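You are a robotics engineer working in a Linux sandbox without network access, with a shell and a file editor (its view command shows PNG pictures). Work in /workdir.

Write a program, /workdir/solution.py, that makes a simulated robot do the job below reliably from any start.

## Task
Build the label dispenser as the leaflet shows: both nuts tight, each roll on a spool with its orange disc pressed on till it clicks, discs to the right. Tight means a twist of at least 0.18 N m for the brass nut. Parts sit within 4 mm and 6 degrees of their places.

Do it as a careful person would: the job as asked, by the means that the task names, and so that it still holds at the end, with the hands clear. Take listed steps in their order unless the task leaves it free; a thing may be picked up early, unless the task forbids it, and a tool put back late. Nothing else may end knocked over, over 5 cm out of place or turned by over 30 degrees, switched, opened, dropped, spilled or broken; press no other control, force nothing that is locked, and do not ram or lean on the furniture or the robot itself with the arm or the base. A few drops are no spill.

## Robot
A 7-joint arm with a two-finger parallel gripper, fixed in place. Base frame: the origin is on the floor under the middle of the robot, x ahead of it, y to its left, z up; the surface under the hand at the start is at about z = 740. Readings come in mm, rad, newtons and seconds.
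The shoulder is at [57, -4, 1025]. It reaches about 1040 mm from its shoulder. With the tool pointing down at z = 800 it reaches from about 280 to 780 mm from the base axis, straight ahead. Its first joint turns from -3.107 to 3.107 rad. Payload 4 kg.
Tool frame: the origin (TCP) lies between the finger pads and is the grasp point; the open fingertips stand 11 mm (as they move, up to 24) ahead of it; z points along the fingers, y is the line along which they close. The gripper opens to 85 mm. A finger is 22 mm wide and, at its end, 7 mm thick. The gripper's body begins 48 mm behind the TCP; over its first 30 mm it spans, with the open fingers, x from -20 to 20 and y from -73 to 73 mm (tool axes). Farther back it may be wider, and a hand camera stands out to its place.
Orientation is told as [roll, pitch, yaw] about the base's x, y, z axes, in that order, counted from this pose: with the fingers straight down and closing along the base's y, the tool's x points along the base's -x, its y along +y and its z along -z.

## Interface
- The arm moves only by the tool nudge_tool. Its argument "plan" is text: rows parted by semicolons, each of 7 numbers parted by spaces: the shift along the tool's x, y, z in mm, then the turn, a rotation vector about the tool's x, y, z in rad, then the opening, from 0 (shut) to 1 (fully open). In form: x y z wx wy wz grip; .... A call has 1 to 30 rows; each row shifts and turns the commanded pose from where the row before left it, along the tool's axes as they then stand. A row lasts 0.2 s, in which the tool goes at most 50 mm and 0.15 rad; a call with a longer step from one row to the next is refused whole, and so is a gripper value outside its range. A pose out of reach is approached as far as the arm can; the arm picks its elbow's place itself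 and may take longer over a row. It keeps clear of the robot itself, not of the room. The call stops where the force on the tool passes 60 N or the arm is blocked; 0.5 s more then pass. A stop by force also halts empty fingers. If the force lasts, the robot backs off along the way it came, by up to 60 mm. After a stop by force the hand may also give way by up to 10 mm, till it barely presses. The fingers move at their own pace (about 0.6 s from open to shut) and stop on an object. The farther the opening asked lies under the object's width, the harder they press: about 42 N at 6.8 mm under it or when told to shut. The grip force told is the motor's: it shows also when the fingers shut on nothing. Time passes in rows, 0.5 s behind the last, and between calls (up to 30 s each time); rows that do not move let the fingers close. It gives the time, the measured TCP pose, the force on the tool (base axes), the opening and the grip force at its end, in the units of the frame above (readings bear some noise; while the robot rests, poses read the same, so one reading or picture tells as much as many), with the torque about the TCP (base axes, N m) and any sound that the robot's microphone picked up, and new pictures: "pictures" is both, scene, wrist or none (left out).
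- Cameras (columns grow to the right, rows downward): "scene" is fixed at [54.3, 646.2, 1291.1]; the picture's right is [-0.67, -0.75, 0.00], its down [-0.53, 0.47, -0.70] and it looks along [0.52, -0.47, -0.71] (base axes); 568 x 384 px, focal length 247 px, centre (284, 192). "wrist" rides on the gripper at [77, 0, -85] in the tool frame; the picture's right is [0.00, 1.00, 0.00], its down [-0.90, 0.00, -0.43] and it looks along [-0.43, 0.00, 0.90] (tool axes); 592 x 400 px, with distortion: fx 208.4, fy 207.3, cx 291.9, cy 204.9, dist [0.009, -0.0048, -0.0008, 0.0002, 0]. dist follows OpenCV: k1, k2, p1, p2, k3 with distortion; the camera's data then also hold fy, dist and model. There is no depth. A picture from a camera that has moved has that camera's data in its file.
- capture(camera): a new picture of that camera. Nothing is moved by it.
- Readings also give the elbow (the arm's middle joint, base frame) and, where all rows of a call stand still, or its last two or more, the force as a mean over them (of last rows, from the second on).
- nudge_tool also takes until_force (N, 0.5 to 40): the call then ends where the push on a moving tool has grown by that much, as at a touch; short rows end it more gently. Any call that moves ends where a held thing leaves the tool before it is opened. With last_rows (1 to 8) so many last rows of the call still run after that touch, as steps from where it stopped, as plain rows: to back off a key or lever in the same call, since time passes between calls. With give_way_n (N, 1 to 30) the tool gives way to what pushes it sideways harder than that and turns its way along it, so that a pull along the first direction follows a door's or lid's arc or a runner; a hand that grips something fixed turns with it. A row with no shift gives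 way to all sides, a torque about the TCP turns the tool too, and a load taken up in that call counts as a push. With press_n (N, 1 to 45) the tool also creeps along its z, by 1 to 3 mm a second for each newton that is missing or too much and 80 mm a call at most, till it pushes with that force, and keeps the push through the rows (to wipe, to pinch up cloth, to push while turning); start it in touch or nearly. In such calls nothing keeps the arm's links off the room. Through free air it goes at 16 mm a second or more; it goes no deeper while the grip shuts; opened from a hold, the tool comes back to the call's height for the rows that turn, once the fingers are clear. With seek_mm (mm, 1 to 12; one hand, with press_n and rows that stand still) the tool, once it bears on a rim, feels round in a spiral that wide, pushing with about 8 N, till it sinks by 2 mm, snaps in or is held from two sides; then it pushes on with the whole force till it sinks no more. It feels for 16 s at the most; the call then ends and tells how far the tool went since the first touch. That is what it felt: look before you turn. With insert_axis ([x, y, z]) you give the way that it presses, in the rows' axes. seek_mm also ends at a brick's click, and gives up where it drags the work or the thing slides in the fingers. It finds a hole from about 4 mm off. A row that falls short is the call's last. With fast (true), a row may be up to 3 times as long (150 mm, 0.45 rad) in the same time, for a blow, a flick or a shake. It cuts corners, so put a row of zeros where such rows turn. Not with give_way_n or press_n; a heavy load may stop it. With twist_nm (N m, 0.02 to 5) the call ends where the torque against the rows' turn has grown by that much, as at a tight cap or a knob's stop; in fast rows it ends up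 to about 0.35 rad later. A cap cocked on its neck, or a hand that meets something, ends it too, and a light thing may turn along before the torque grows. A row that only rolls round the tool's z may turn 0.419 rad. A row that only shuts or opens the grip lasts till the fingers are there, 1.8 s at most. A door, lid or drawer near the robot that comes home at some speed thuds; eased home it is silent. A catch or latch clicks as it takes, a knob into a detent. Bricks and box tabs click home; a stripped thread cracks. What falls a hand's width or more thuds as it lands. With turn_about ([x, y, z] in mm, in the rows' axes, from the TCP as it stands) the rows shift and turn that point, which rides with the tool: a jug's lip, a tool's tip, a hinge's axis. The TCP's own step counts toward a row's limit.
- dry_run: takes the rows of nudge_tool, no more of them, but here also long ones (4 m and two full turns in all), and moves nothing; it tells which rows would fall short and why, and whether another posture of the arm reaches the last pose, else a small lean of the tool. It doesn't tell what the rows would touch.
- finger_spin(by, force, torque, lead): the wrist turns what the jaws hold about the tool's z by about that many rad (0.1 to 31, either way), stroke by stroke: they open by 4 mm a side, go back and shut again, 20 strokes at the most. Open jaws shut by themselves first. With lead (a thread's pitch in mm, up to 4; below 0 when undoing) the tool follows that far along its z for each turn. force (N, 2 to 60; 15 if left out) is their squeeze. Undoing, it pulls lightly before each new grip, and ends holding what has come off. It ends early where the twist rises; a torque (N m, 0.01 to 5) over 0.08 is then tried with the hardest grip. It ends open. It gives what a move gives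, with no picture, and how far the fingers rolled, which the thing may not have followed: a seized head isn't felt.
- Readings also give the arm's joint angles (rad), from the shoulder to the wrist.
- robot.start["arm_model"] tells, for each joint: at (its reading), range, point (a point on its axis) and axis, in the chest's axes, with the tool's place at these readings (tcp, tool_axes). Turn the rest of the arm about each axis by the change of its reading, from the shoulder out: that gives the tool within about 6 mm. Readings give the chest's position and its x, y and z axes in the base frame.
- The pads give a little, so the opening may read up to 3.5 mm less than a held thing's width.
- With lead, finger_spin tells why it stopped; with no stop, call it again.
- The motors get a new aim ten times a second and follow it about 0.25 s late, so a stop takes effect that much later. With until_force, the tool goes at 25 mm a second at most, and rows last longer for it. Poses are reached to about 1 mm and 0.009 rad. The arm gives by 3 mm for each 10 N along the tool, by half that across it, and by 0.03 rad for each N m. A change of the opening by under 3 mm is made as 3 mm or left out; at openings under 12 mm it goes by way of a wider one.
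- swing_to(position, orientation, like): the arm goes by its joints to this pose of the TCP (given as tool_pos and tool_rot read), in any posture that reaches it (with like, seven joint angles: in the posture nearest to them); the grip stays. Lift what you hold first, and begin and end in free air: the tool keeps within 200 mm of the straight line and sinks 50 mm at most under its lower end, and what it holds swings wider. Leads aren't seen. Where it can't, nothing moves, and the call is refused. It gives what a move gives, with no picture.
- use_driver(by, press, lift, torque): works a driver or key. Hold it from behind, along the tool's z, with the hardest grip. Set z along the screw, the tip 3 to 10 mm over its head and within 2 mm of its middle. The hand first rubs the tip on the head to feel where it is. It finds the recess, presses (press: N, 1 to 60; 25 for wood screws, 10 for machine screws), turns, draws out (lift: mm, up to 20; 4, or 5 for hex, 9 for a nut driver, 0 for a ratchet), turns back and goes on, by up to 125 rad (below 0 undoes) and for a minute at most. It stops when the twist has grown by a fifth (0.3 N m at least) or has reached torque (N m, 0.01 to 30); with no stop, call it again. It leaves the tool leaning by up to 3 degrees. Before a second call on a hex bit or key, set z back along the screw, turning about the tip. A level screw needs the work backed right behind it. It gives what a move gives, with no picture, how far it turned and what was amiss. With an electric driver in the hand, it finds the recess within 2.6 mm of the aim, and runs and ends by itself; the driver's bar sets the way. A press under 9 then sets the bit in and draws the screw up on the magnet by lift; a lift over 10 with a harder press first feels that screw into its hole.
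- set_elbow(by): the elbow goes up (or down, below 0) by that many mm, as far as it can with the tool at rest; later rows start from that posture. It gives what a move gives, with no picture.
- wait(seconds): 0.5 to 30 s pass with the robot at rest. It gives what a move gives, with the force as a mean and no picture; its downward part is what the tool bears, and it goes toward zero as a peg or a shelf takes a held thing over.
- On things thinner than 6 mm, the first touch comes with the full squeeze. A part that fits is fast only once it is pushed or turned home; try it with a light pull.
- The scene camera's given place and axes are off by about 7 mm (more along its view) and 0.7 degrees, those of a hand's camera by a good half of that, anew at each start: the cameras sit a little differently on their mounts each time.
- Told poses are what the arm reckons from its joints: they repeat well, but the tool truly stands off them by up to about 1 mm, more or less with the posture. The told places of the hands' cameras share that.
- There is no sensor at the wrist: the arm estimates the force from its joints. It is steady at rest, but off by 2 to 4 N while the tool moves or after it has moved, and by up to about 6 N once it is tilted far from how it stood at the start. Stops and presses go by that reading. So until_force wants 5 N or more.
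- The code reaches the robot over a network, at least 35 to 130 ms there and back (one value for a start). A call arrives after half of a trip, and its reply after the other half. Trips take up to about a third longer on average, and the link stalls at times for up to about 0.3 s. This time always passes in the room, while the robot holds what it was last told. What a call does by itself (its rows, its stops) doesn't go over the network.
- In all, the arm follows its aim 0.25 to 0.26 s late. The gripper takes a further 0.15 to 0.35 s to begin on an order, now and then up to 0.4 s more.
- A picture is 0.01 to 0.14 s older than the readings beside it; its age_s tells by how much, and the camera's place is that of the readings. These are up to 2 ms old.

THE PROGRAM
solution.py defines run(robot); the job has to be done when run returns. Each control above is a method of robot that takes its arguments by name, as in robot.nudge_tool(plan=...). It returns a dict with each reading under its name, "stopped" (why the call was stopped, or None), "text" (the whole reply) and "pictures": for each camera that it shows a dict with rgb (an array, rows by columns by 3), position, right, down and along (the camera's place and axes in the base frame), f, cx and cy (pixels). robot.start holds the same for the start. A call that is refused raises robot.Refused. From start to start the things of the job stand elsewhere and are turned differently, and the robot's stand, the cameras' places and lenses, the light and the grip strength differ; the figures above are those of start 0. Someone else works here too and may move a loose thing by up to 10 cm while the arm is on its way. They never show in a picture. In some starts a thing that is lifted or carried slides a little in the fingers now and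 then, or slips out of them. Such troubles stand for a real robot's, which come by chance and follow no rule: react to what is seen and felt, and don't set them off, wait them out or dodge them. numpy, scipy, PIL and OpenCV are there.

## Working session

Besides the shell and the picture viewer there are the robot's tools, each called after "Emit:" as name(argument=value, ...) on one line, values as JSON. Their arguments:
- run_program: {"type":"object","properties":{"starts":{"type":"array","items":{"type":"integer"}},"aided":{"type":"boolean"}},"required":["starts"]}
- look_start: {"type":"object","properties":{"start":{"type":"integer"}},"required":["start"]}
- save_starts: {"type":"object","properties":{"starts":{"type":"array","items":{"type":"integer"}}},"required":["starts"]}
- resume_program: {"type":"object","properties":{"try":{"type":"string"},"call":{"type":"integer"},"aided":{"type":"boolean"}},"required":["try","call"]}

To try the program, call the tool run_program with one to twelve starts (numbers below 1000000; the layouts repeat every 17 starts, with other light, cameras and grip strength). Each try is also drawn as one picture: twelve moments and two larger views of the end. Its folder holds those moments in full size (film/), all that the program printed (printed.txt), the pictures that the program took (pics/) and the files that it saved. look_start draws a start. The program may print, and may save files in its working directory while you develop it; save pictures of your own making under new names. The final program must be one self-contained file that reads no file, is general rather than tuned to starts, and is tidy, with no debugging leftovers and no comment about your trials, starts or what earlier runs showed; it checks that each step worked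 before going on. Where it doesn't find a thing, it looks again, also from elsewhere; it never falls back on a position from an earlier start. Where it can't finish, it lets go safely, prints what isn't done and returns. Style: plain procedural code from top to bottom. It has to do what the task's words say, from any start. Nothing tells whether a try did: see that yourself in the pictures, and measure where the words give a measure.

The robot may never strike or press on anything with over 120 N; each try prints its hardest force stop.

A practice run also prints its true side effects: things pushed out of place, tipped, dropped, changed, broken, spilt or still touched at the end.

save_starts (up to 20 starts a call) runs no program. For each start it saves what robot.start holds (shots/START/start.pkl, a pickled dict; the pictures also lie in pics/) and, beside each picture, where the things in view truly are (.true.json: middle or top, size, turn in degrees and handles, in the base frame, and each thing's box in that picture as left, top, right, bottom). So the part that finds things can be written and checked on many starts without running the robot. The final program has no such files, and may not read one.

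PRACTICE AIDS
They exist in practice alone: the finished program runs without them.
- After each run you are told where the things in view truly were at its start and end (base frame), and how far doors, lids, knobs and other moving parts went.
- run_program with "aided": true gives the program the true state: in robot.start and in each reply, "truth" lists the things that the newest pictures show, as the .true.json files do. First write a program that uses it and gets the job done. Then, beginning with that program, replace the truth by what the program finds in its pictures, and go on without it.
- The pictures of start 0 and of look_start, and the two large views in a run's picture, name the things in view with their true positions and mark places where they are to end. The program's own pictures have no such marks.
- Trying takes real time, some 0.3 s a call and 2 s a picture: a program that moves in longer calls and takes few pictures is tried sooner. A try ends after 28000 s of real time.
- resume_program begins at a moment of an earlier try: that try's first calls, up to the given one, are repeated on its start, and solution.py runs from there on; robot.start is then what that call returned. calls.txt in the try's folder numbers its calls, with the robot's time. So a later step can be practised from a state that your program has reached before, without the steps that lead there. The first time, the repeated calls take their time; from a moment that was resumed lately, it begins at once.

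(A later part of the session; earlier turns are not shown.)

```bash
cd /workdir && cat src/d_search.py src/e_motion.py src/f_find.py
```

```text
# ---------------------------------------------------------------- searching a picture for a part

def single(name):
    return [(name, np.eye(4))]


BASE = [("base", np.eye(4)), ("slots", np.eye(4))] + [("stud", pose((x, STUD_Y, 0))) for x in (-STUD_X, STUD_X)]
ROD = [("rod", pose(turn=np.pi / 2 * Y))]
RACK = [("rest", pose((x, 0, 0))) for x in (-75, 75)]
UNIT = [("spool", np.eye(4)), ("roll", pose(ROLL_SEAT * Z)), ("disc", pose(DISC_SEAT * Z))]

# Colours as ranges of (red less green, red and green less blue, brightness less the picture's median), in logs.
GREY = ((-0.15, 0.12), (-0.17, 0.2), (-0.3, 1.6))
BLACK = ((-0.17, 0.12), (-0.2, 0.17), (-3.0, -0.2))
WOOD = ((0.1, 0.38), (0.17, 0.62), (-1.0, 0.6))
ORANGE = ((0.38, 0.9), (0.42, 1.5), (-0.8, 0.7))
LABELS = {"red": ((0.52, 1.2), (0.25, 0.72), (-0.8, 0.6)), "yellow": ((0.0, 0.35), (0.65, 1.7), (-0.7, 0.7)),
          "blue": ((-0.8, -0.12), (-1.1, -0.33), (-0.6, 0.7))}

# Per kind: its model, its colours, and the angle after which it looks the same again (0: round).
# A unit is a spool with its roll and disc.
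KINDS = {
    "base": (BASE, [((-0.3, -0.02), (-0.45, -0.08), (-1.2, 0.4))], 2 * np.pi),
    "plate": (single("plate"), [GREY], 2 * np.pi),
    "bar": (single("bar"), [GREY], np.pi),
    "nut": (single("nut"), [((0.0, 0.35), (0.45, 1.6), (-1.1, 1.1))], 0),
    "rubber rod": (ROD, [BLACK], np.pi),
    "steel rod": (ROD, [GREY], np.pi),
    "rack": (RACK, [WOOD], np.pi),
    "holder": (single("holder"), [WOOD], np.pi),
    "spool": (single("spool"), [BLACK], 0),
    "disc": (single("disc"), [ORANGE], 0),
    **{name + " roll": (single("roll"), [colour], 0) for name, colour in LABELS.items()},
    **{name + " unit": (UNIT, [colour, ORANGE], 0) for name, colour in LABELS.items()},
}


def sort_of(kind):
    return kind.split()[-1]


def likeness(view, kind):
    """Per pixel, how well the picture has a colour of the kind, from 0 to 1."""
    if kind not in view:
        red, green, blue = np.moveaxis(cv2.GaussianBlur(view["log"], (0, 0), 0.8), 2, 0)
        bright = (red + green + blue) / 3
        values = (red - green, (red + green) / 2 - blue, bright - np.median(bright[view["free"] > 0]))
        view[kind] = view["free"] * np.max([np.prod([np.clip(1 + np.minimum(value - low, high - value) / 0.12, 0, 1)
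                                                     for value, (low, high) in zip(values, colour)], 0)
                                            for colour in KINDS[kind][1]], 0)
    return view[kind]


def colour_share(views, kind, T, others=()):
    """How much of the part's top has its colour."""
    model = KINDS[kind][0]
    tops, good, seen = top_points(placed(model, T)), 0, 1
    for view in views:
        pixels = project(view, tops)
        shown = ~hidden(tops, camera(view)[:3, 3], [*placed(model, T), *others])
        good += sample(likeness(view, kind), pixels) @ shown
        seen += sample(view["free"], pixels) @ shown
    return float(good / seen)


def search(view, kind, lying, middle, half, count):
    """(score, pose) for the likeliest poses of a kind of part within half of middle. lying is its pose at the origin;
    it is tried at every place and yaw."""
    model, _, period = KINDS[kind]
    cell = 2.0 if view["on_hand"] else 4.0
    edges = outline(placed(model, lying), (0, 0, 1300.0))
    edges = edges[np.random.default_rng(0).permutation(len(edges))[:110]]
    tops = top_points(placed(model, lying))[:20]
    radius = np.hypot(edges[:, 0], edges[:, 1]).max()
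    yaws = np.arange(0, period + 0.01 if abs(lying[2, 2]) > 0.999 else 2 * np.pi, cell * max(0.025, 1.8 / radius))
    margin = int(radius / cell) + 2
    size = 2 * int(half / cell) + 1
    axis = (np.arange(size + 2 * margin) - margin - size // 2) * cell
    x, y = np.meshgrid(middle[0] + axis, middle[1] + axis)
    layers = {}
    for height in {round(z / 5) * 5 for z in np.r_[edges[:, 2], tops[:, 2]]}:
        pixels = project(view, np.stack([x, y, height + 0 * x], -1))
        image = sample(view["log"], pixels)
        dx, dy = (cv2.Sobel(image, -1, *order, scale=1 / 8) for order in ((1, 0), (0, 1)))
        a, b = (dx * dx - dy * dy).mean(2), (2 * dx * dy).mean(2)
        power = np.hypot(a, b) + 1e-9
        gain = sample(view["free"], pixels) / (power + 0.03 * np.sqrt(power) + 0.0003)
        layers[height] = (cv2.GaussianBlur(a * gain, (0, 0), 0.8), cv2.GaussianBlur(b * gain, (0, 0), 0.8),
                          sample(likeness(view, kind), pixels))

    def window(point, which):
        column, row = np.round(point[:2] / cell).astype(int) + margin
        return layers[round(point[2] / 5) * 5][which][row:row + size, column:column + size]

    best, best_yaw = np.zeros((size, size), np.float32), np.zeros((size, size))
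    for yaw in yaws:
        spin = pose(turn=yaw * Z)
        score = np.zeros((size, size), np.float32)
        for point, twice in zip(apply(spin, edges[:, :3]), 2 * (np.arctan2(edges[:, 4], edges[:, 3]) + yaw)):
            cv2.scaleAdd(window(point, 0), -np.cos(twice), score, score)
            cv2.scaleAdd(window(point, 1), -np.sin(twice), score, score)
        score *= 0.15 + sum(window(point, 2) for point in apply(spin, tops)) / len(tops)
        best_yaw[score > best] = yaw
        best = np.maximum(best, score)
    found = []
    while len(found) < count and best.max() > 0:
        row, column = np.unravel_index(best.argmax(), best.shape)
        T = pose((x[0, column + margin], y[row + margin, 0], 0), best_yaw[row, column] * Z)
        found.append((best.max() / len(edges), T @ lying))
        covered = (apply(T, edges[:, :3])[:, :2] - middle[:2]) / cell + size // 2
        cv2.fillConvexPoly(best, cv2.convexHull(np.int32(covered)), 0)
        cv2.circle(best, (int(column), int(row)), int(12 / cell), 0, -1)
    return found


# ---------------------------------------------------------------- moving the arm

OPEN = 85.0
OVERHEAD = TABLE + 95           # above all the job's parts
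CLEARANCE = 18.0                # kept under a part that is carried
WRIST = 310.0                   # from the wrist's middle joint to the TCP
NEAREST, FARTHEST = 262.0, 710.0  # the wrist's useful distances from the shoulder


class Trouble(Exception):
    """A step did not work; it may be tried again."""


class Unfinished(Exception):
    """The job cannot be finished."""


def note(reply):
    S["reply"], S["width"] = reply, reply["gripper_width"]
    S["tool"] = pose(reply["tool_pos"], Rotation.from_euler("xyz", reply["tool_rot"]).as_rotvec()) @ pose(turn=np.pi * Y)
    S["aim"] = S["tool"]
    S["clicked"] |= "snap" in reply["text"] or "click" in reply["text"]
    return reply


def hand(place, azimuth, lean=(0, 0, 0)):
    """The tool pointing down with its camera toward azimuth, then turned by lean."""
    return pose(place, lean) @ pose(turn=azimuth * Z) @ pose(turn=np.pi * X)


def lean_and_azimuth(T):
    lean = between(-Z, T[:3, 2])
    return lean, heading(apply(pose(turn=-lean), T[:3, 0]))


def arm_to(T):
    """From the shoulder to the wrist, with the tool at T."""
    return T[:3, 3] - WRIST * T[:3, 2] - S["shoulder"]


def outward(place):
    return heading(place - S["shoulder"])


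def turned_about(T, pivot, turn):
    return pose(pivot, turn) @ pose(-np.array(pivot)) @ T


def within_reach(T, pivot):
    """T, leant about pivot as little as it takes for the arm to get there."""
    for _ in range(120):
        arm = arm_to(T)
        if norm(arm) <= FARTHEST:
            break
        T = turned_about(T, pivot, 0.01 * np.cross(level(heading(arm)), Z))
    return T


def glide(start, goal, stride=45.0, roll=None):
    """Poses for a straight move that begins and ends softly."""
    (lean0, azimuth0), (lean1, azimuth1) = lean_and_azimuth(start), lean_and_azimuth(goal)
    roll = wrap(azimuth1 - azimuth0) if roll is None else roll
    length = max(norm(goal[:3, 3] - start[:3, 3]) / stride, np.hypot(norm(lean1 - lean0), roll) / 0.13)
    steps = np.ones(int(np.ceil(length)) + 1 if length > 0.3 else 1)
    steps[[0, -1]] = 0.5
    return [hand(start[:3, 3] + k * (goal[:3, 3] - start[:3, 3]), azimuth0 + k * roll, lean0 + k * (lean1 - lean0))
            for k in np.cumsum(steps) / steps.sum()]


def nudge(poses, opening=None, **options):
    """Takes the tool through the poses, with one opening or one for each. Tells whether nothing stopped it."""
    openings = np.clip(np.broadcast_to(S["opening"] if opening is None else opening, len(poses)), 0, OPEN)
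    S["opening"] = float(openings[-1])
    queue = list(zip(poses, openings))
    while queue:
        rows, at = [], S["aim"]
        while queue and len(rows) < 30:
            step = inv(at) @ queue[0][0]
            step = np.r_[step[:3, 3], turn_of(step)]
            count = np.ceil(max(norm(step[:3]) / 49, norm(step[3:]) / 0.148, 1))
            rows.append(" ".join(f"{v:.4f}" for v in (*step / count, queue[0][1] / OPEN)))
            at = at @ pose(step[:3] / count, step[3:] / count)
            if count == 1:
                queue.pop(0)
        reply = note(S["robot"].nudge_tool(plan="; ".join(rows), **options))
        parted = "left the tool" in reply["text"]
        if S["held"] and S["opening"] == 0 and (parted or S["width"] < S["gripped width"] - 5):
            part, S["held"] = S["held"], None
            part["T"] = S["tool"] @ S["in hand"]
            log('DROP', part['kind'], xyz(part['T']))
            raise Trouble(f"the {part['kind']} slipped out of the fingers")
        if reply["stopped"] or "stopped in row" in reply["text"]:
            return parted
        miss = inv(at) @ S["tool"]
        if norm(miss[:3, 3]) < 1.2:          # the arm scatters about its aim: follow only the mean
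            S["aim"] = at @ pose(0.3 * miss[:3, 3], 0.5 * turn_of(miss))
    return True


def apart(a, b):
    """How far two poses are apart, with a turn counted at 100 mm."""
    return max(norm(a[:3, 3] - b[:3, 3]), 100 * norm(turn_of(inv(a) @ b)))


def off(T):
    return apart(T, S["aim"])


def move(T, opening=None, within=15.0):
    """A straight move through free air, corrected until the tool is that near to T."""
    for _ in range(4):
        if not nudge(glide(S["aim"], T), opening):
            raise Trouble("the arm was stopped on its way")
        if off(T) < within:
            return
    if off(T) > within + 2:
        raise Trouble("the arm does not reach its aim")


def set_fingers(opening):
    nudge([S["aim"]], opening)


def cells(points):
    """Where points lie in the maps, which have 5 mm cells."""
    return tuple(np.clip(np.int32(points[:, 1::-1] / 5 + 260), 0, 519).T)


def shortfall(T):
    """How far T must rise for the empty hand to pass over everything, or a loaded one over what lies near it."""
    if not S["held"]:
        return OVERHEAD - min(apply(T, corners(*box))[:, 2].min() for box in hand_boxes(S["opening"]))
    points = apply(T, S["load"])
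    return (S["relief"][cells(points)] + CLEARANCE - points[:, 2]).max()


def overhead(T):
    return shifted(T, max(shortfall(T), 0) * Z)


def in_range(T):
    """T, shifted toward or from the robot as far as the arm needs."""
    arm = arm_to(T)
    flat = norm(arm[:2])
    allowed = np.clip(flat, *np.sqrt(np.maximum(np.array([NEAREST, FARTHEST + 8]) ** 2 - arm[2] ** 2, 0)))
    return shifted(T, (allowed - flat) * level(heading(arm)))


def low_way(start, goal, roll, bow):
    """Poses for carrying from over start to over goal, bowed to the side, each just clear of what lies near."""
    span = goal[:3, 3] - start[:3, 3]
    poses = [start, *glide(start, goal, 30 / (1 + 2 * abs(bow) / (norm(span) + 30)), roll)]
    sideways = bow * np.sin(np.linspace(0, np.pi, len(poses)))
    poses = [in_range(shifted(T, by * level(heading(span) + np.pi / 2))) for T, by in zip(poses, sideways)]
    needs = np.array([T[2, 3] + shortfall(T) for T in poses])
    needs[[0, -1]] = np.maximum(needs[[0, -1]], (start[2, 3], goal[2, 3]))
    index = np.arange(len(poses))
    heights = (needs - 25 * np.maximum(abs(index[:, None] - index) - 1, 0)).max(1)
    return [shifted(T, (z - T[2, 3]) * Z) for T, z in zip(poses, heights)]


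def hazard(poses):
    """A way is the worse for a load the longer and higher it is, and the more it leaves the known table."""
    places = np.array([T[:3, 3] for T in poses])
    lengths = np.linalg.norm(np.gradient(places[:, :2], axis=0), axis=1)
    return (places[:, 2] - TABLE + 5 * S["table"][cells(places)]) @ lengths


def lift_elbow():
    arm, upper = arm_to(S["tool"]), np.array(S["reply"]["elbow"]) - S["shoulder"]
    if abs(upper @ level(heading(arm) + np.pi / 2)) > 70:
        note(S["robot"].set_elbow(by=200))


def travel(goal, opening=None):
    """Up, across and down to goal, rolling the way that the last joint allows."""
    start = S["aim"]
    roll = wrap(lean_and_azimuth(goal)[1] - lean_and_azimuth(start)[1])
    now = lean_and_azimuth(start)[1] - heading(arm_to(start))
    joint = S["reply"]["joint angles"][6]
    then = joint + wrap(now - joint) + roll - wrap(heading(arm_to(goal)) - heading(arm_to(start)))
    if abs(then) > np.pi:
        roll -= 2 * np.pi * np.sign(then)
    if S["held"]:
        across = min((low_way(start, goal, roll, bow) for bow in (0, -50, 50, -100, 100, -150, 150, -200, 200)), key=hazard)
    else:
        across = [overhead(T) for T in (start, *glide(overhead(start), overhead(goal), 40.0, roll))]
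    above = [shifted(T, (over[2, 3] - T[2, 3]) * Z) for T, over in ((start, across[0]), (goal, across[-1]))]
    if not nudge([in_range(T) for T in glide(start, above[0], 25.0) + across[1:]], opening):
        raise Trouble("the arm was stopped on its way")
    lift_elbow()
    if off(above[1]) > 15:
        move(in_range(above[1]))
    if off(goal) > 5:
        move(goal)


def lower(T, beyond=0.0, step=2.5, force=6):
    """Sinks slowly to T and a little beyond, stopping at a touch. Gives the height left above T."""
    nudge(glide(S["aim"], shifted(T, -beyond * Z), step), until_force=force)
    return S["tool"][2, 3] - T[2, 3]


def rise(by, opening=None):
    move(shifted(S["aim"], by * Z), opening, within=25)


def look():
    return make_view(S["robot"].capture(camera="wrist")["pictures"]["wrist"], S["width"])


def viewpoint(place, height, azimuth):
    """A pose for looking down on a place of the table."""
    place = np.array([place[0], place[1], TABLE])
    return in_range(within_reach(hand(place + height * Z, azimuth), place))


def look_from(T):
    travel(T, OPEN)
    return look()


# ---------------------------------------------------------------- the base and the camera's mount

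def base_in(view, middle, half):
    """The base's pose in a picture, its back away from the robot, or None."""
    for _, T in search(view, "base", pose(TABLE * Z), middle, half, 3):
        if T[:3, 1] @ (T[:3, 3] - S["shoulder"]) < 0:
            T = T @ pose(turn=np.pi * Z)
        T, quality = fit([view], BASE, T, (8, 8, 6, 0.015, 0.015, 0.04))
        if quality > 0.4 and colour_share([view], "base", T) > 0.4:
            return T
    return None


def calibrate(views, T):
    """Finds how the camera sits on the hand from views of the base. Gives the base's pose."""
    spread = np.array([5, 5, 5, 0.02, 0.02, 0.02, 10, 10, 0.05])

    def changed(x):
        by = x * spread
        return nudged(T, pose(T[:3, 3]), (by[6], by[7], 0, 0, 0, by[8])), S["mount"] @ pose(by[:3], by[3:6])

    whole = [view for view in views if sees(view, T[:3, 3], 130)]
    each = [fit([view], BASE, T, (12, 12, 8, 0.02, 0.02, 0.03), reach=18) for view in whole]
    scans = [scan(view, BASE, own, 2, ()) for view, (own, quality) in zip(whole, each) if quality > 0.35]
    if len(scans) < 2:
        raise Trouble("the base is not seen well enough")
    for near in (4.0, 3.0, 2.5, 1.5, 1.0, 1.0):
        offset, strength = nearest_edges(scans, near)
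        T, S["mount"] = changed(solve(lambda x: misfit(scans, *changed(x)) - offset, 9, strength, near / 2))
        scans = [s for s in (scan(view, BASE, T, 5, ()) for view in views) if s]
    return T


# ---------------------------------------------------------------- finding the loose parts

def sees(view, place, within=260):
    """Whether a place lies in the open, and that near to the spot the camera looks at."""
    return norm((place - aim_of(view))[:2]) < within and sample(view["free"], project(view, [place]))[0] > 0.9


def aim_of(view):
    eye, along = view["told"][:3, 3], view["told"][:3, 2] - 0.15 * view["told"][:3, 1]
    return eye + along * (TABLE - eye[2]) / min(along[2], -0.3)


def pieces_of(part):
    return placed(KINDS[part["kind"]][0], part["T"])


def around(place, but=None, within=260):
    """The pieces of the known parts near a place."""
    return [piece for part in S["parts"] if part is not but and part is not S["held"] and not part["lost"]
            for piece in pieces_of(part) if norm(piece[1][:3, 3] - place) < within]


def judge(views, kind, T, others, play=4.0, reach=5):
    """Fits a part that rests on something. Gives its pose and a score for its outline and colour."""
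    model, _, period = KINDS[kind]
    if kind == "spool":
        T, quality = fit(views, model, T, (play, play, 5, 0.33, 0.33, 0), pose(apply(T, 12 * Z)), others, 14)
        T, quality = fit(views, model, T, (2, 2, 2, 0.06, 0.06, 0), pose(apply(T, 12 * Z)), others, 4)
    else:
        spin = 0.01 * play if period or T[2, 2] < 0.9 else 0
        T, quality = fit(views, model, T, (play, play, 0, 0, 0, spin), others=others, reach=reach)
    return T, quality * colour_share(views, kind, T, others)


def overlap(kind, T, others, depth):
    """The share of a part's surface that would lie more than depth inside one of the other pieces."""
    skin = features(placed(KINDS[kind][0], T), "skin")
    deep = skin[:, :3] - depth * skin[:, 3:]
    return max([inside(name, apply(inv(at), deep)).mean() for name, at in others], default=0)


def clashes(kind, T, others):
    return overlap(kind, T, others, 2.5) > 0.04


def candidates(views, kind, count, but=None, middle=None, half=230, older=()):
    """(score, pose) for the free places where the views show something like the part as it is laid out, best first.
    The older views help to judge them."""
    lying = pose((TABLE + {"rod": 17, "spool": 4}.get(sort_of(kind), 0)) * Z)
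    found, tried = [], []
    for view in views:
        for _, T in search(view, kind, lying, aim_of(view) if middle is None else middle, half, count + 2):
            near = [v for v in (*views, *older) if v is view or sees(v, T[:3, 3])]
            others = around(T[:3, 3], but)
            if any(abs(inv(old) @ T - np.eye(4)).max() < 2 and old[:3, 0] @ T[:3, 0] > 0.99 for old in tried):
                continue
            tried.append(T)
            if colour_share(near, kind, T, others) > 0.4 and not clashes(kind, T, others):
                found.append(judge(near, kind, T, others)[::-1])
    return sorted(found, key=lambda entry: -entry[0])


def add_part(kind, T, on=None):
    S["parts"].append(dict(kind=kind, T=T, on=on, lost=False, strayed=False, fixed=kind in ("base", "holder", "rack")))
    return S["parts"][-1]


def forget(*gone):
    S["parts"] = [part for part in S["parts"] if not any(part is other for other in gone)]


def parts(kind):
    return [part for part in S["parts"] if part["kind"] == kind]


def find_steel_rod(views):
    """The bright rod is faint, so it is first sought on the rack, beside the rubber rod."""
    for rubber in parts("rubber rod"):
        tries = []
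        for side in (-1, 1):
            T = rubber["T"] @ pose(44 * side * Y)
            rack = rubber["T"] @ pose((0, 22 * side, -17))
            near = [view for view in views if sees(view, T[:3, 3])]
            tries.append((colour_share(near, "rack", rack, pieces_of(rubber) + placed(ROD, T)), T, rack, near))
        share, T, rack, near = max(tries, key=lambda entry: entry[0])
        if share > 0.5:
            add_part("rack", rack)
            T, score = judge(near, "steel rod", T, around(T[:3, 3]), 3.0)
            if score > 0.2:
                add_part("steel rod", T)


SURE = 0.4
WANTED = {"red roll": 1, "yellow roll": 1, "blue roll": 1, "disc": 3, "nut": 2, "spool": 3, "holder": 1,
          "plate": 4, "bar": 1, "rubber rod": 1, "steel rod": 1}


def missing():
    return [kind for kind, count in WANTED.items() if len(parts(kind)) < count]


def take_stock(views, older=()):
    """Adds the missing parts that the views show to the known parts."""
    for kind in missing():
        if kind == "steel rod" and not parts("rack"):
            find_steel_rod([*views, *older])
        if kind in missing():
            for score, T in candidates(views, kind, WANTED[kind], older=older):
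                if kind in missing() and score > SURE and not clashes(kind, T, around(T[:3, 3])):
                    add_part(kind, T)
                    log('found', kind, xyz(T), round(score, 2))


# ---------------------------------------------------------------- finding a part that has fallen or been moved

# The turns from upright in which a part may come to rest, on the table or leaning on other parts.
RESTS = {"plate": np.outer((0, 0.5, -0.5, 1.05, -1.05, 1.57, -1.57), Y),
         "bar": (0 * Y, 0.12 * Y, 0.25 * Y, 0.8 * X, 1.57 * X), "rod": np.outer((0, 0.12, 0.25), Y),
         "nut": np.outer((0, 0.7, 1.57, 2.4, 3.14), Y), "roll": np.outer((0, 0.7, 1.57), Y),
         "disc": np.outer((0, 0.35, 0.7, 1.3, 2.6, 3.14), Y), "spool": np.outer((0.3, 0.9, 1.57, 2.0), Y),
         "unit": np.outer((0.3, 1.2, 1.57, 1.95, 2.85), Y)}


def points_of(kind, T):
    return features(placed(KINDS[kind][0], T), "edges")[:, :3]


def middle_of(kind, T):
    points = points_of(kind, np.eye(4))
    return apply(T, (points.min(0) + points.max(0)) / 2)


def borne(kind, T, others):
    """Whether a part at T lies on the table or on one of the other pieces."""
    lowest = points_of(kind, T)[:, 2].min() - TABLE
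    return -4 < lowest < 12 or lowest > 0 and any(overlap(kind, shifted(T, -by * Z), others, 0) for by in (5, 10, 15))


def guesses(view, kind, middle, half, lifts):
    """(score, pose) for the ways in which the view suggests that a part lies, that far above the table."""
    found = []
    for turn in RESTS[sort_of(kind)]:
        lying = pose(turn=turn)
        lying[:3, 3] = *-middle_of(kind, lying)[:2], TABLE - points_of(kind, lying)[:, 2].min()
        for lift in lifts:
            for score, T in search(view, kind, shifted(lying, lift * Z), middle, half, 3):
                others = around(T[:3, 3])
                if borne(kind, T, others) and not clashes(kind, shifted(T, 6 * Z), others):
                    found.append((score, T))
    return found


def settle(views, kind, T):
    """Fits a part that may lie anyhow. Gives a score for its outline and colour, and its pose."""
    x, y, z = np.ptp(points_of(kind, np.eye(4)), axis=0)
    turns = np.minimum(0.3, 22 / np.hypot((y, x, x), (z, z, y))) * (sort_of(kind) != "rod", 1, KINDS[kind][2] > 0)
    others = around(T[:3, 3])
    for share, reach in ((1, 12), (0.4, 5)):
        frame = pose(middle_of(kind, T), turn_of(T))
        T, quality = fit(views, KINDS[kind][0], T, share * np.r_[7, 7, 7, turns], frame, others, reach)
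    if clashes(kind, T, others) or not borne(kind, T, others):
        return 0.0, T
    return quality * colour_share(views, kind, T, others), T


def best_of(found, count):
    return sorted(found, key=lambda entry: -entry[0])[:count]


def alike_poses(a, b, kind, within):
    """Whether two poses of a part put its outline in the same place."""
    points, period = points_of(kind, np.eye(4)), KINDS[kind][2]
    if period == 0:
        points = points * Z
    return any(np.linalg.norm(apply(a, points) - apply(b @ pose(turn=turn * Z), points), axis=1).max() < within
               for turn in (0, period))


def tilt_of(T):
    return norm(between(T[:3, 2], Z))
```

```bash
cd /workdir && cat src/g_grips.py src/y_start.py src/z_run.py dev_tail.py mk.sh lg.sh
```

```text
# ---------------------------------------------------------------- room for the hand

def distance_from(shapes):
    """A map of how far each cell lies from the nearest of some sets of points, each filled out to its hull."""
    outside = np.ones((520, 520), np.uint8)
    for points in shapes:
        cv2.fillConvexPoly(outside, cv2.convexHull(np.int32(points[:, :2] / 5 + 260)), 0)
    return 5 * cv2.distanceTransform(outside, cv2.DIST_L2, 5)


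def map_ground():
    """Notes the table that the job's parts are laid out on, and the ground between them and the robot.
    Whatever else stands on the table stands beyond that ground."""
    shapes = [points_of(part["kind"], part["T"]) for part in S["parts"]]
    S["table"] = distance_from([np.vstack(shapes)])
    S["ground"] = distance_from([np.vstack([points, S["shoulder"]]) for points in shapes])


def surface(pieces):
    return np.vstack([features(pieces, which)[:, :3] for which in ("edges", "skin")])


def map_relief():
    """Notes how high things stand near each cell, and the points of the hand and of what it holds."""
    top = np.float32(TABLE + np.clip(2.5 * (S["ground"] - 45), 0, 80))
    points = surface(around(S["tool"][:3, 3], within=2000))
    np.maximum.at(top, cells(points), points[:, 2])
    S["relief"] = cv2.dilate(top, cv2.getStructuringElement(cv2.MORPH_ELLIPSE, (9, 9)))
    grids = [np.meshgrid(*(np.linspace(a, b, int(abs(b - a) / 25) + 2) for a, b in zip(*box))) for box in hand_boxes(S["width"])]
    S["load"] = np.vstack([np.stack(grid, -1).reshape(-1, 3) for grid in grids] + [points_of(S["held"]["kind"], S["in hand"])])


def arm_strain(T):
    """How near the arm comes to its limits with the tool at T and the elbow up."""
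    arm = arm_to(T)
    reach = norm(arm)
    if not NEAREST <= reach <= FARTHEST + 1:
        return np.inf
    side = level(heading(arm) + np.pi / 2)
    forearm = apply(pose(turn=np.arccos((reach ** 2 + 314 ** 2 - 421 ** 2) / (2 * 314 * reach)) * side), arm / reach)
    bend = np.arccos(np.clip(forearm @ T[:3, 2], -1, 1))
    swivel = np.arctan2(T[:3, 2] @ side, T[:3, 2] @ np.cross(side, forearm))
    lean, azimuth = lean_and_azimuth(T)
    roll = abs(wrap(azimuth - heading(arm)))
    return (1.5 * norm(lean) + 0.3 * roll + 20 * max(roll - 2.2, 0) + 40 * max(bend - 1.8, 0) + 5 * max(0.35 - bend, 0)
            + 6 * max(abs(swivel) - 1.9, 0) + 0.02 * max(reach - 680, 0))


def obstacle_points(place, but):
    points = surface(around(place, but, 2000))
    points = points[(np.linalg.norm(points - place, axis=1) < 230) & (points[:, 2] > TABLE + 3)]
    return points[np.unique(np.int32(points // 4), axis=0, return_index=True)[1]]


def lowest_tip(T, width):
    return min(apply(T, corners(*box))[:, 2].min() for box in hand_boxes(width)[:8:4])


def gap_to(T, opening, points):
    """The least gap between the points and the hand at T."""
    local, gaps = np.float32(apply(inv(T), points)), [20.0]
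    for index, (low, high) in enumerate(np.float32(hand_boxes(opening))):
        outside = np.maximum(low - local, local - high)
        outside = outside[outside.max(1) < 20]
        if len(outside):
            gap = np.linalg.norm(np.maximum(outside, 0), axis=1) + np.minimum(outside.max(1), 0)
            gaps.append(gap.min() - (3 if index >= 8 else 0))
    return min(gaps)


def room(T, opening, points):
    """The least gap that the hand has to the points and the table as it is lowered to T."""
    heights = np.array([apply(T, corners(*box))[:, 2].min() - TABLE for box in hand_boxes(opening)])
    points = points[points[:, 2] > TABLE + heights.min() - 12]
    return min(gap_to(T, opening, np.vstack([points - rise * Z for rise in (0, 15, 35)])),
               heights[8:].min() - 3, heights.min() if heights.min() < -1 else 20)


def exposure(T):
    """How far the hand reaches out over unknown ground, low down."""
    tips = np.vstack([apply(T, corners(*box)) for box in hand_boxes(40)[3:]])
    return max(0, (S["ground"][cells(tips)] - 0.4 * (tips[:, 2] - TABLE)).max())


CRAMPED = 25            # the cost from which on the hand would touch something


def easiest(tools, opening, points, pivot, extra=0):
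    """(cost, index) of the easiest of the tool poses. The hand may lean about the pivot to get there."""
    leant = [within_reach(T, pivot) for T in tools]
    costs = np.add(extra, [arm_strain(L) + 40 * norm(turn_of(inv(T) @ L)) + 0.08 * exposure(L)
                           + 8 * sum(apart(L, failed) < 25 for failed in S["failed"]) for T, L in zip(tools, leant)])
    best = (np.inf, 0)
    for index in np.argsort(costs):
        if costs[index] < best[0]:
            gap = room(leant[index], opening, points)
            best = min(best, (costs[index] + (12 * np.exp(-gap / 3) if gap > 0 else CRAMPED - 3 * gap), index))
    return best


# ---------------------------------------------------------------- choosing a grip

ROUND = np.arange(0, 2 * np.pi, np.pi / 24)

# Per kind: the width between the fingers, the room they get beside it, the spot that they grip (toward the camera,
# up) and the lowest they may reach in the part's frame, the camera's azimuths, and the hand's tilts in degrees.
GRIPS = {
    "plate": (14.0, 9, (0, 44), 29, (np.pi / 2, -np.pi / 2), (0, 10, 18, 26, 34, 42, 50)),
    "bar": (20.0, 10, (10, 8), 1.8, (0, np.pi), (20,)),
    "nut": (29.4, 10, (0, 9.5), 3, ROUND, (0, 7, 14, 20)),
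    "rod": (10.0, 10, (4, 0), -7.5, (0, np.pi), (14, 22)),
    "spool": (24.4, 12, (0, 28), 15, ROUND, (0, 12, 24, 36, 46)),
    "roll": (51.6, 11, (0, 27), 13, ROUND, (0, 12, 22, 32, 42, 50)),
    "disc": (57.0, 10, (0, 15), 5.5, ROUND, (0, 8, 16, 24)),
    "unit": (51.6, 15, (0, 28.5), 13.5, ROUND, (58, 62, 66)),
    "press": (16.0, 0, (11, 17), 17, ROUND, (6, 14, 22, 30)),
}

# Per kind, the ways to pinch a part that has fallen: the width, the middle, and the lines to close along.
ACROSS = [level(angle) for angle in ROUND[:24:2]]
PINCHES = {
    "plate": [(14.0, (0, 0, 35), [X]), (64.5, (0, 9.8, 42), [(0, 0.985, -0.174)])],
    "bar": [(20.0, (0, 0, 6), [Y]), (11.7, (0, 0, 6), [Z])],
    "nut": [(29.4, (0, 0, 9.5), ACROSS), (14.8, (0, 0, 7.4), [Z])],
    "spool": [(24.4, (0, 0, 29), ACROSS)],
    "roll": [(51.6, (0, 0, 20), ACROSS), (40.1, (0, 0, 20), [Z])],
    "disc": [(57.0, (0, 0, 15.2), ACROSS)],
}


def grips(sort):
    """Tool poses in the part's frame, in sets that the part's symmetry makes alike."""
    width, _, (out, up), low, azimuths, tilts = GRIPS[sort]
    for tilt in np.radians(tilts):
        depth = (up - low - 11 * np.sin(tilt)) / np.cos(tilt)
        alike = [hand(out * level(a) + up * Z, a) @ pose(turn=tilt * Y) @ pose((depth - fingertip(width)) * Z) for a in azimuths]
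        if sort == "rod":
            alike = [pose(turn=roll * X) @ G for G in alike for roll in (0, -0.12, 0.12, -0.24, 0.24)]
        yield from [[G] for G in alike] if sort == "plate" else [alike]
        if sort == "unit":
            yield [pose(66 * Z, np.pi * X) @ G for G in alike]


def choose_grip(part, aim):
    """The best way to take the part from where it is to aim."""
    width, spare = GRIPS[sort_of(part["kind"])][:2]
    here, there = obstacle_points(part["T"][:3, 3], part), obstacle_points(aim[:3, 3], part)
    best = dict(cost=np.inf)
    for alike in grips(sort_of(part["kind"])):
        cost, index = easiest([part["T"] @ G for G in alike], width + spare, here, part["T"][:3, 3])
        if cost < best["cost"]:
            cost += easiest([aim @ G for G in alike], width + 4, there, aim[:3, 3])[0]
            if cost < best["cost"]:
                best = dict(cost=cost, width=width, opening=width + spare, pose=alike[index], alike=alike)
    return best


def most_upright(in_hand):
    """A held part's pose with the hand tilted so as to bring it as near upright as it can, low over the table."""
    tilts = np.radians((0, 10, -10, 20, -20, 30, -30, 42, -42, 55))
    return max((hand((0, 0, 0), 0) @ pose(turn=tilt * Y) @ in_hand for tilt in tilts), key=lambda T: round(T[2, 2], 2))


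def choose_pinch(part):
    """The best way to take a fallen part so as to stand it up."""
    own = surface(pieces_of(part))
    points = np.vstack([obstacle_points(part["T"][:3, 3], part), own])
    best = dict(cost=np.inf)
    for width, middle, lines in PINCHES[sort_of(part["kind"])]:
        middle, tools, extra = apply(part["T"], middle), [], []
        for closing in np.vstack([lines, np.negative(lines)]) @ part["T"][:3, :3].T:
            square = hand(middle, heading(closing) + np.pi / 2, between(level(heading(closing)), closing))
            for tilt in np.radians(range(-36, 61, 12)) if abs(closing[2]) < 0.5 else ():
                T = square @ pose(turn=tilt * Y)
                left = tilt_of(most_upright(inv(T) @ part["T"]))
                for side, bite in itertools.product((0, -5, 5, -9, 9), (11, 7, 4, 1.5)):
                    tool = T @ pose((side, 0, bite - fingertip(width)))
                    if lowest_tip(tool, width) > TABLE - 1 and gap_to(tool, width + 3, own[::3]) > 0:
                        tools.append(tool)
                        extra.append(6 * left + 8 * (left > 0.25) + 12 * (left > 1.65) + 0.05 * side ** 2 + 8 / bite)
        for opening in (width + 14, width + 8) if tools else ():
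            cost, index = easiest(tools, opening, points, middle, extra)
            if cost < best["cost"]:
                best = dict(cost=cost, width=width, opening=opening, pose=inv(part["T"]) @ tools[index])
    return best


def free_spot():
    """A pose for the held part on a free spot of the table, as upright as the hand can turn it."""
    kind, standing = S["held"]["kind"], most_upright(S["in hand"])
    if kind == "plate" and tilt_of(standing) < 0.3:
        standing = pose(turn=between(standing[:3, 2], Z)) @ standing
    standing[:3, 3] -= *middle_of(kind, standing)[:2], points_of(kind, standing)[:, 2].min()
    free = np.uint8(np.maximum(S["table"], S["ground"]) < 20)
    free[cells(surface(around(S["tool"][:3, 3], within=2000)))] = 0
    free = 5 * cv2.distanceTransform(cv2.erode(free, np.ones((3, 3), np.uint8)), cv2.DIST_L2, 5)
    spots = np.array([(x, y, TABLE) for x in range(-990, 1000, 20) for y in range(-990, 1000, 20)])
    points, found = points_of(kind, standing), []
    for spot in spots[free[cells(spots)] > 10]:
        turns = [pose(spot, yaw * Z) for yaw in ROUND[::2]]
        costs = [0.006 * norm(spot - S["tool"][:3, 3]) + 40 * np.exp(-free[cells(apply(T, points))].min() / 12) for T in turns]
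        found.append((-min(costs), spot, costs, [T @ standing for T in turns]))
    rated = []
    for _, spot, costs, homes in best_of(found, 60):
        cost, index = easiest([shifted(T, 8 * Z) @ inv(S["in hand"]) for T in homes], S["width"] + 12,
                              obstacle_points(spot, None), spot, costs)
        rated.append((-cost, homes[index]))
    log('free spot', round(-best_of(rated, 1)[0][0], 1), xyz(best_of(rated, 1)[0][1]), 'tilt', round(np.degrees(tilt_of(standing))))
    return best_of(rated, 1)[0][1]


# ---------------------------------------------------------------- the job

def begin(robot):
    S.update(robot=robot, mount=np.eye(4), opening=OPEN, held=None, busy=None, clicked=False, tight=False, failed=[])
    note(robot.start)
    joints = robot.start["arm_model"]["point"]
    S["shoulder"] = np.array(robot.start["chest position"]) + (*joints[0][:2], joints[1][2])
    S["eye"] = inv(S["tool"]) @ told_pose(robot.start["pictures"]["wrist"])


def find_base():
    """The base's rough pose, from the fixed camera or else from the hand's."""
    B = base_in(make_view(S["robot"].start["pictures"]["scene"]), (400, 100), 800)
    for azimuth in (0, 0.6, 1.2, -0.6, -1.2):
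        if B is None:
            view = look_from(viewpoint(S["shoulder"] + 400 * level(azimuth), 280, azimuth))
            B = base_in(view, aim_of(view), 320)
    if B is None:
        raise Unfinished("the base is nowhere to be seen")
    return B


def survey():
    """Finds the base, sets up the hand's camera on it, and takes stock of the parts around it."""
    S["parts"] = []
    B = find_base()
    views = look_over(B, STATIONS)
    B = base_in(views[0], B[:3, 3], 120)
    if B is None:
        raise Trouble("the base is not where it seemed to be")
    S["base"] = add_part("base", calibrate(views, pose((*B[:2, 3], TABLE), heading(B[:3, 0]) * Z)))
    log('mount', S['mount'][:3, 3], np.degrees(turn_of(S['mount'])), 'base', xyz(S['base']['T']))
    take_stock(views)
    for station in MORE_STATIONS:
        if missing():
            log('missing', missing())
            views += look_over(S["base"]["T"], [station])
            take_stock(views[-1:], views[:-1])
    if missing():
        raise Trouble("not in sight: " + ", ".join(missing()))
    S["holder"] = parts("holder")[0]
    map_ground()


def fit_plates():
    for x in SLOTS[::-1]:
        fit_part("plate", S["base"], pose((x, 0, SLOT_FLOOR)), 10, 2.5)


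def fit_bar():
    fit_part("bar", S["base"], pose((0, STUD_Y, BAR_SEAT)), 23, 7)
    for plate in parts("plate"):
        plate["fixed"] = True


def fit_nuts():
    """The first nut stops short of the bar, which would tip up at its other end; then both are tightened in turn."""
    first = fit_part("nut", S["base"], pose((-STUD_X, STUD_Y, NUT_START)), 4, 2.2)
    run_down(first)
    parts("bar")[0]["fixed"] = True
    second = fit_part("nut", S["base"], pose((STUD_X, STUD_Y, NUT_START)), 4, 2.2)
    if not S["tight"]:
        for nut in (second, first, second):
            tighten(nut)
        for nut in (second, first):
            check_down(nut)
        S["tight"] = True


def fit_rods():
    for kind, y in (("rubber rod", RUBBER_NOTCH), ("steel rod", STEEL_NOTCH)):
        fit_part(kind, S["base"], pose((0, y, 34.7)), 14, 7)


def fit_roll(colour, x):
    if not parts(colour + " unit"):
        load_spool(colour)
    fit_part(colour + " unit", S["base"], pose((x - 32.5, PIN_NOTCH, 54), np.pi / 2 * Y), 16, 8)


def check_all():
    inspect()
    for part in S["parts"]:
        if part["on"] is None and not part["fixed"]:
            raise Trouble(f"the {part['kind']} has left its place")


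# A step that is done already does nothing, so after a mishap they are all gone through again.
STEPS = [("the side plates", fit_plates), ("the locking bar", fit_bar), ("the nuts", fit_nuts), ("the rods", fit_rods),
         ("the red roll", fit_roll, "red", -69), ("the yellow roll", fit_roll, "yellow", 0),
         ("the blue roll", fit_roll, "blue", 69), ("the last check", check_all)]
MISHAPS = 14            # so many are borne before the job is given up


def run(robot):
    begin(robot)
    done = 0
    for _ in range(MISHAPS):
        try:
            if "ground" in S:
                inspect()
            else:
                survey()
            for done, (name, step, *details) in enumerate(STEPS):
                step(*details)
                log('DONE', name)
            print("The dispenser is built.")
            return
        except Trouble as trouble:
            print(f"Trying again: {trouble}.")
            log('TROUBLE', trouble)
        except (Unfinished, robot.Refused) as reason:
            print(f"Giving up: {reason}.")
            log('STOPPED', reason)
            break
        finally:
            free_hand()
    print("Not done: " + ", ".join(step[0] for step in STEPS[done:]) + ".")


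# ---------------------------------------------------------------- development only
import pickle as _pickle, time as _time
np.set_printoptions(suppress=True, precision=2, linewidth=200)
_shots = []
_STD = ['stopped', 'text', 'clock', 'tool_pos', 'tool_rot', 'force', 'wrist_torque', 'gripper_width', 'grasp_force', 'joint angles', 'elbow', 'chest position', 'chest axes', 'pictures', 'truth', 'mean force', "joints allow a turn about the tool's z of"]
def log(*a):
    with open('log.txt', 'a') as f: print(*a, file=f)
def xyz(T): return np.r_[T[:3, 3], np.degrees(heading(T[:3, 0]))]
class _Spy:
    def __init__(self, robot): self.r = robot; _pickle.dump(robot.start, open('start.pkl', 'wb')); self.start = robot.start; self.Refused = robot.Refused; self.n = 0; self.k = -1
    def __getattr__(self, name):
        def call(**kw):
            import traceback
            where = '>'.join(f.name for f in traceback.extract_stack()[:-1] if f.name in globals() and f.name not in ('run', '_run', 'nudge', 'call'))
            self.n += 1
            try: r = getattr(self.r, name)(**kw)
            except Exception as e:
                log('#%d' % self.n, where, name, 'REFUSED', e); raise
            extra = [l for l in r['text'].split('\n') if l.split(':')[0] not in _STD and 'pics/' not in l and l.strip()]
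            if name == 'capture':
                _shots.append(dict(name=where, n=self.n, pic=r['pictures'][kw['camera']], width=S.get('width') if kw['camera'] == 'wrist' else None, truth=r.get('truth'), state=_state()))
                with open('shots.pkl', 'ab') as f: _pickle.dump(_shots.pop(), f)
                self.k += 1; S['truth'] = r.get('truth')
                log('#%d' % self.n, where, 'PIC', self.k)
            else:
                opts = {k: v for k, v in kw.items() if k != 'plan'}
                rows = kw['plan'].count(';') + 1 if 'plan' in kw else name
                log('#%d' % self.n, where, rows, opts or '', 't%.0f' % r.get('clock', 0), r.get('tool_pos'), 'F', r.get('force'), 'M', r.get('wrist_torque'), 'w', r.get('gripper_width'), r.get('grasp_force'), 'q', np.round(r.get('joint angles', 0), 1), r['stopped'] or '' if not extra else '', ' | '.join(extra))
            return r
        return call
def _state():
    import copy
    return copy.deepcopy({k: v for k, v in S.items() if k not in ('robot', 'reply', 'views', 'truth', 'relief', 'table', 'ground', 'load')})
_run = run
def run(robot):
    t = _time.time()
    _run(_Spy(robot))
    log('real', round(_time.time() - t), 'cpu', round(_time.process_time()))
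def keep(name):
    _pickle.dump(_state(), open(name + '.pkl', 'wb')); log('KEPT', name, 'after call', S['robot'].n)
def restore(robot, path):
    S.update(_pickle.load(open(path, 'rb'))); S['robot'] = robot
    note(robot.start if 'tool_pos' in robot.start else robot.wait(seconds=0.5))
def tr(name):
    name = {'unit': 'roll'}.get(sort_of(name), sort_of(name))
    t = S.get('truth') or []
    if t: log('TRUTH', [(*[int(c) for c in x['centre']], int(x['yaw']), x['tilt']) for x in t if name in x['name']])
#!/bin/bash
# mk.sh [main-file]: development build
cd /workdir; cat src/[a-y]_*.py ${1:-src/z_run.py} dev_tail.py > solution.py; python -m py_compile solution.py && wc -l solution.py
#!/bin/bash
# lg.sh run start [from] [to]: compact log ; no from: only notes
f=$(ls /workdir/runs/$(printf %03d $1)_start$2/log.txt)
if [ -z "$3" ]; then grep -v '^#' $f | grep -v "^[a-z_ ]*: " | cut -c1-${W:-170}; else awk -v a=$3 -v b=${4:-99999} '/^#/{n=substr($1,2)+0} n>=a&&n<=b' $f | sed "s/ *|* *joints allow[^]]*]//g; s/ *|* *mean force: [^]]*]//g; s/ | [a-z 0-9']*\*//g" | sed 's/fit_part>//; s/attempt>//; s/the force on the tool changed by as much as was asked; the commanded pose now lies on the ro[a-z ,]*/TOUCH/g' | cut -c1-${W:-230}; fi
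```

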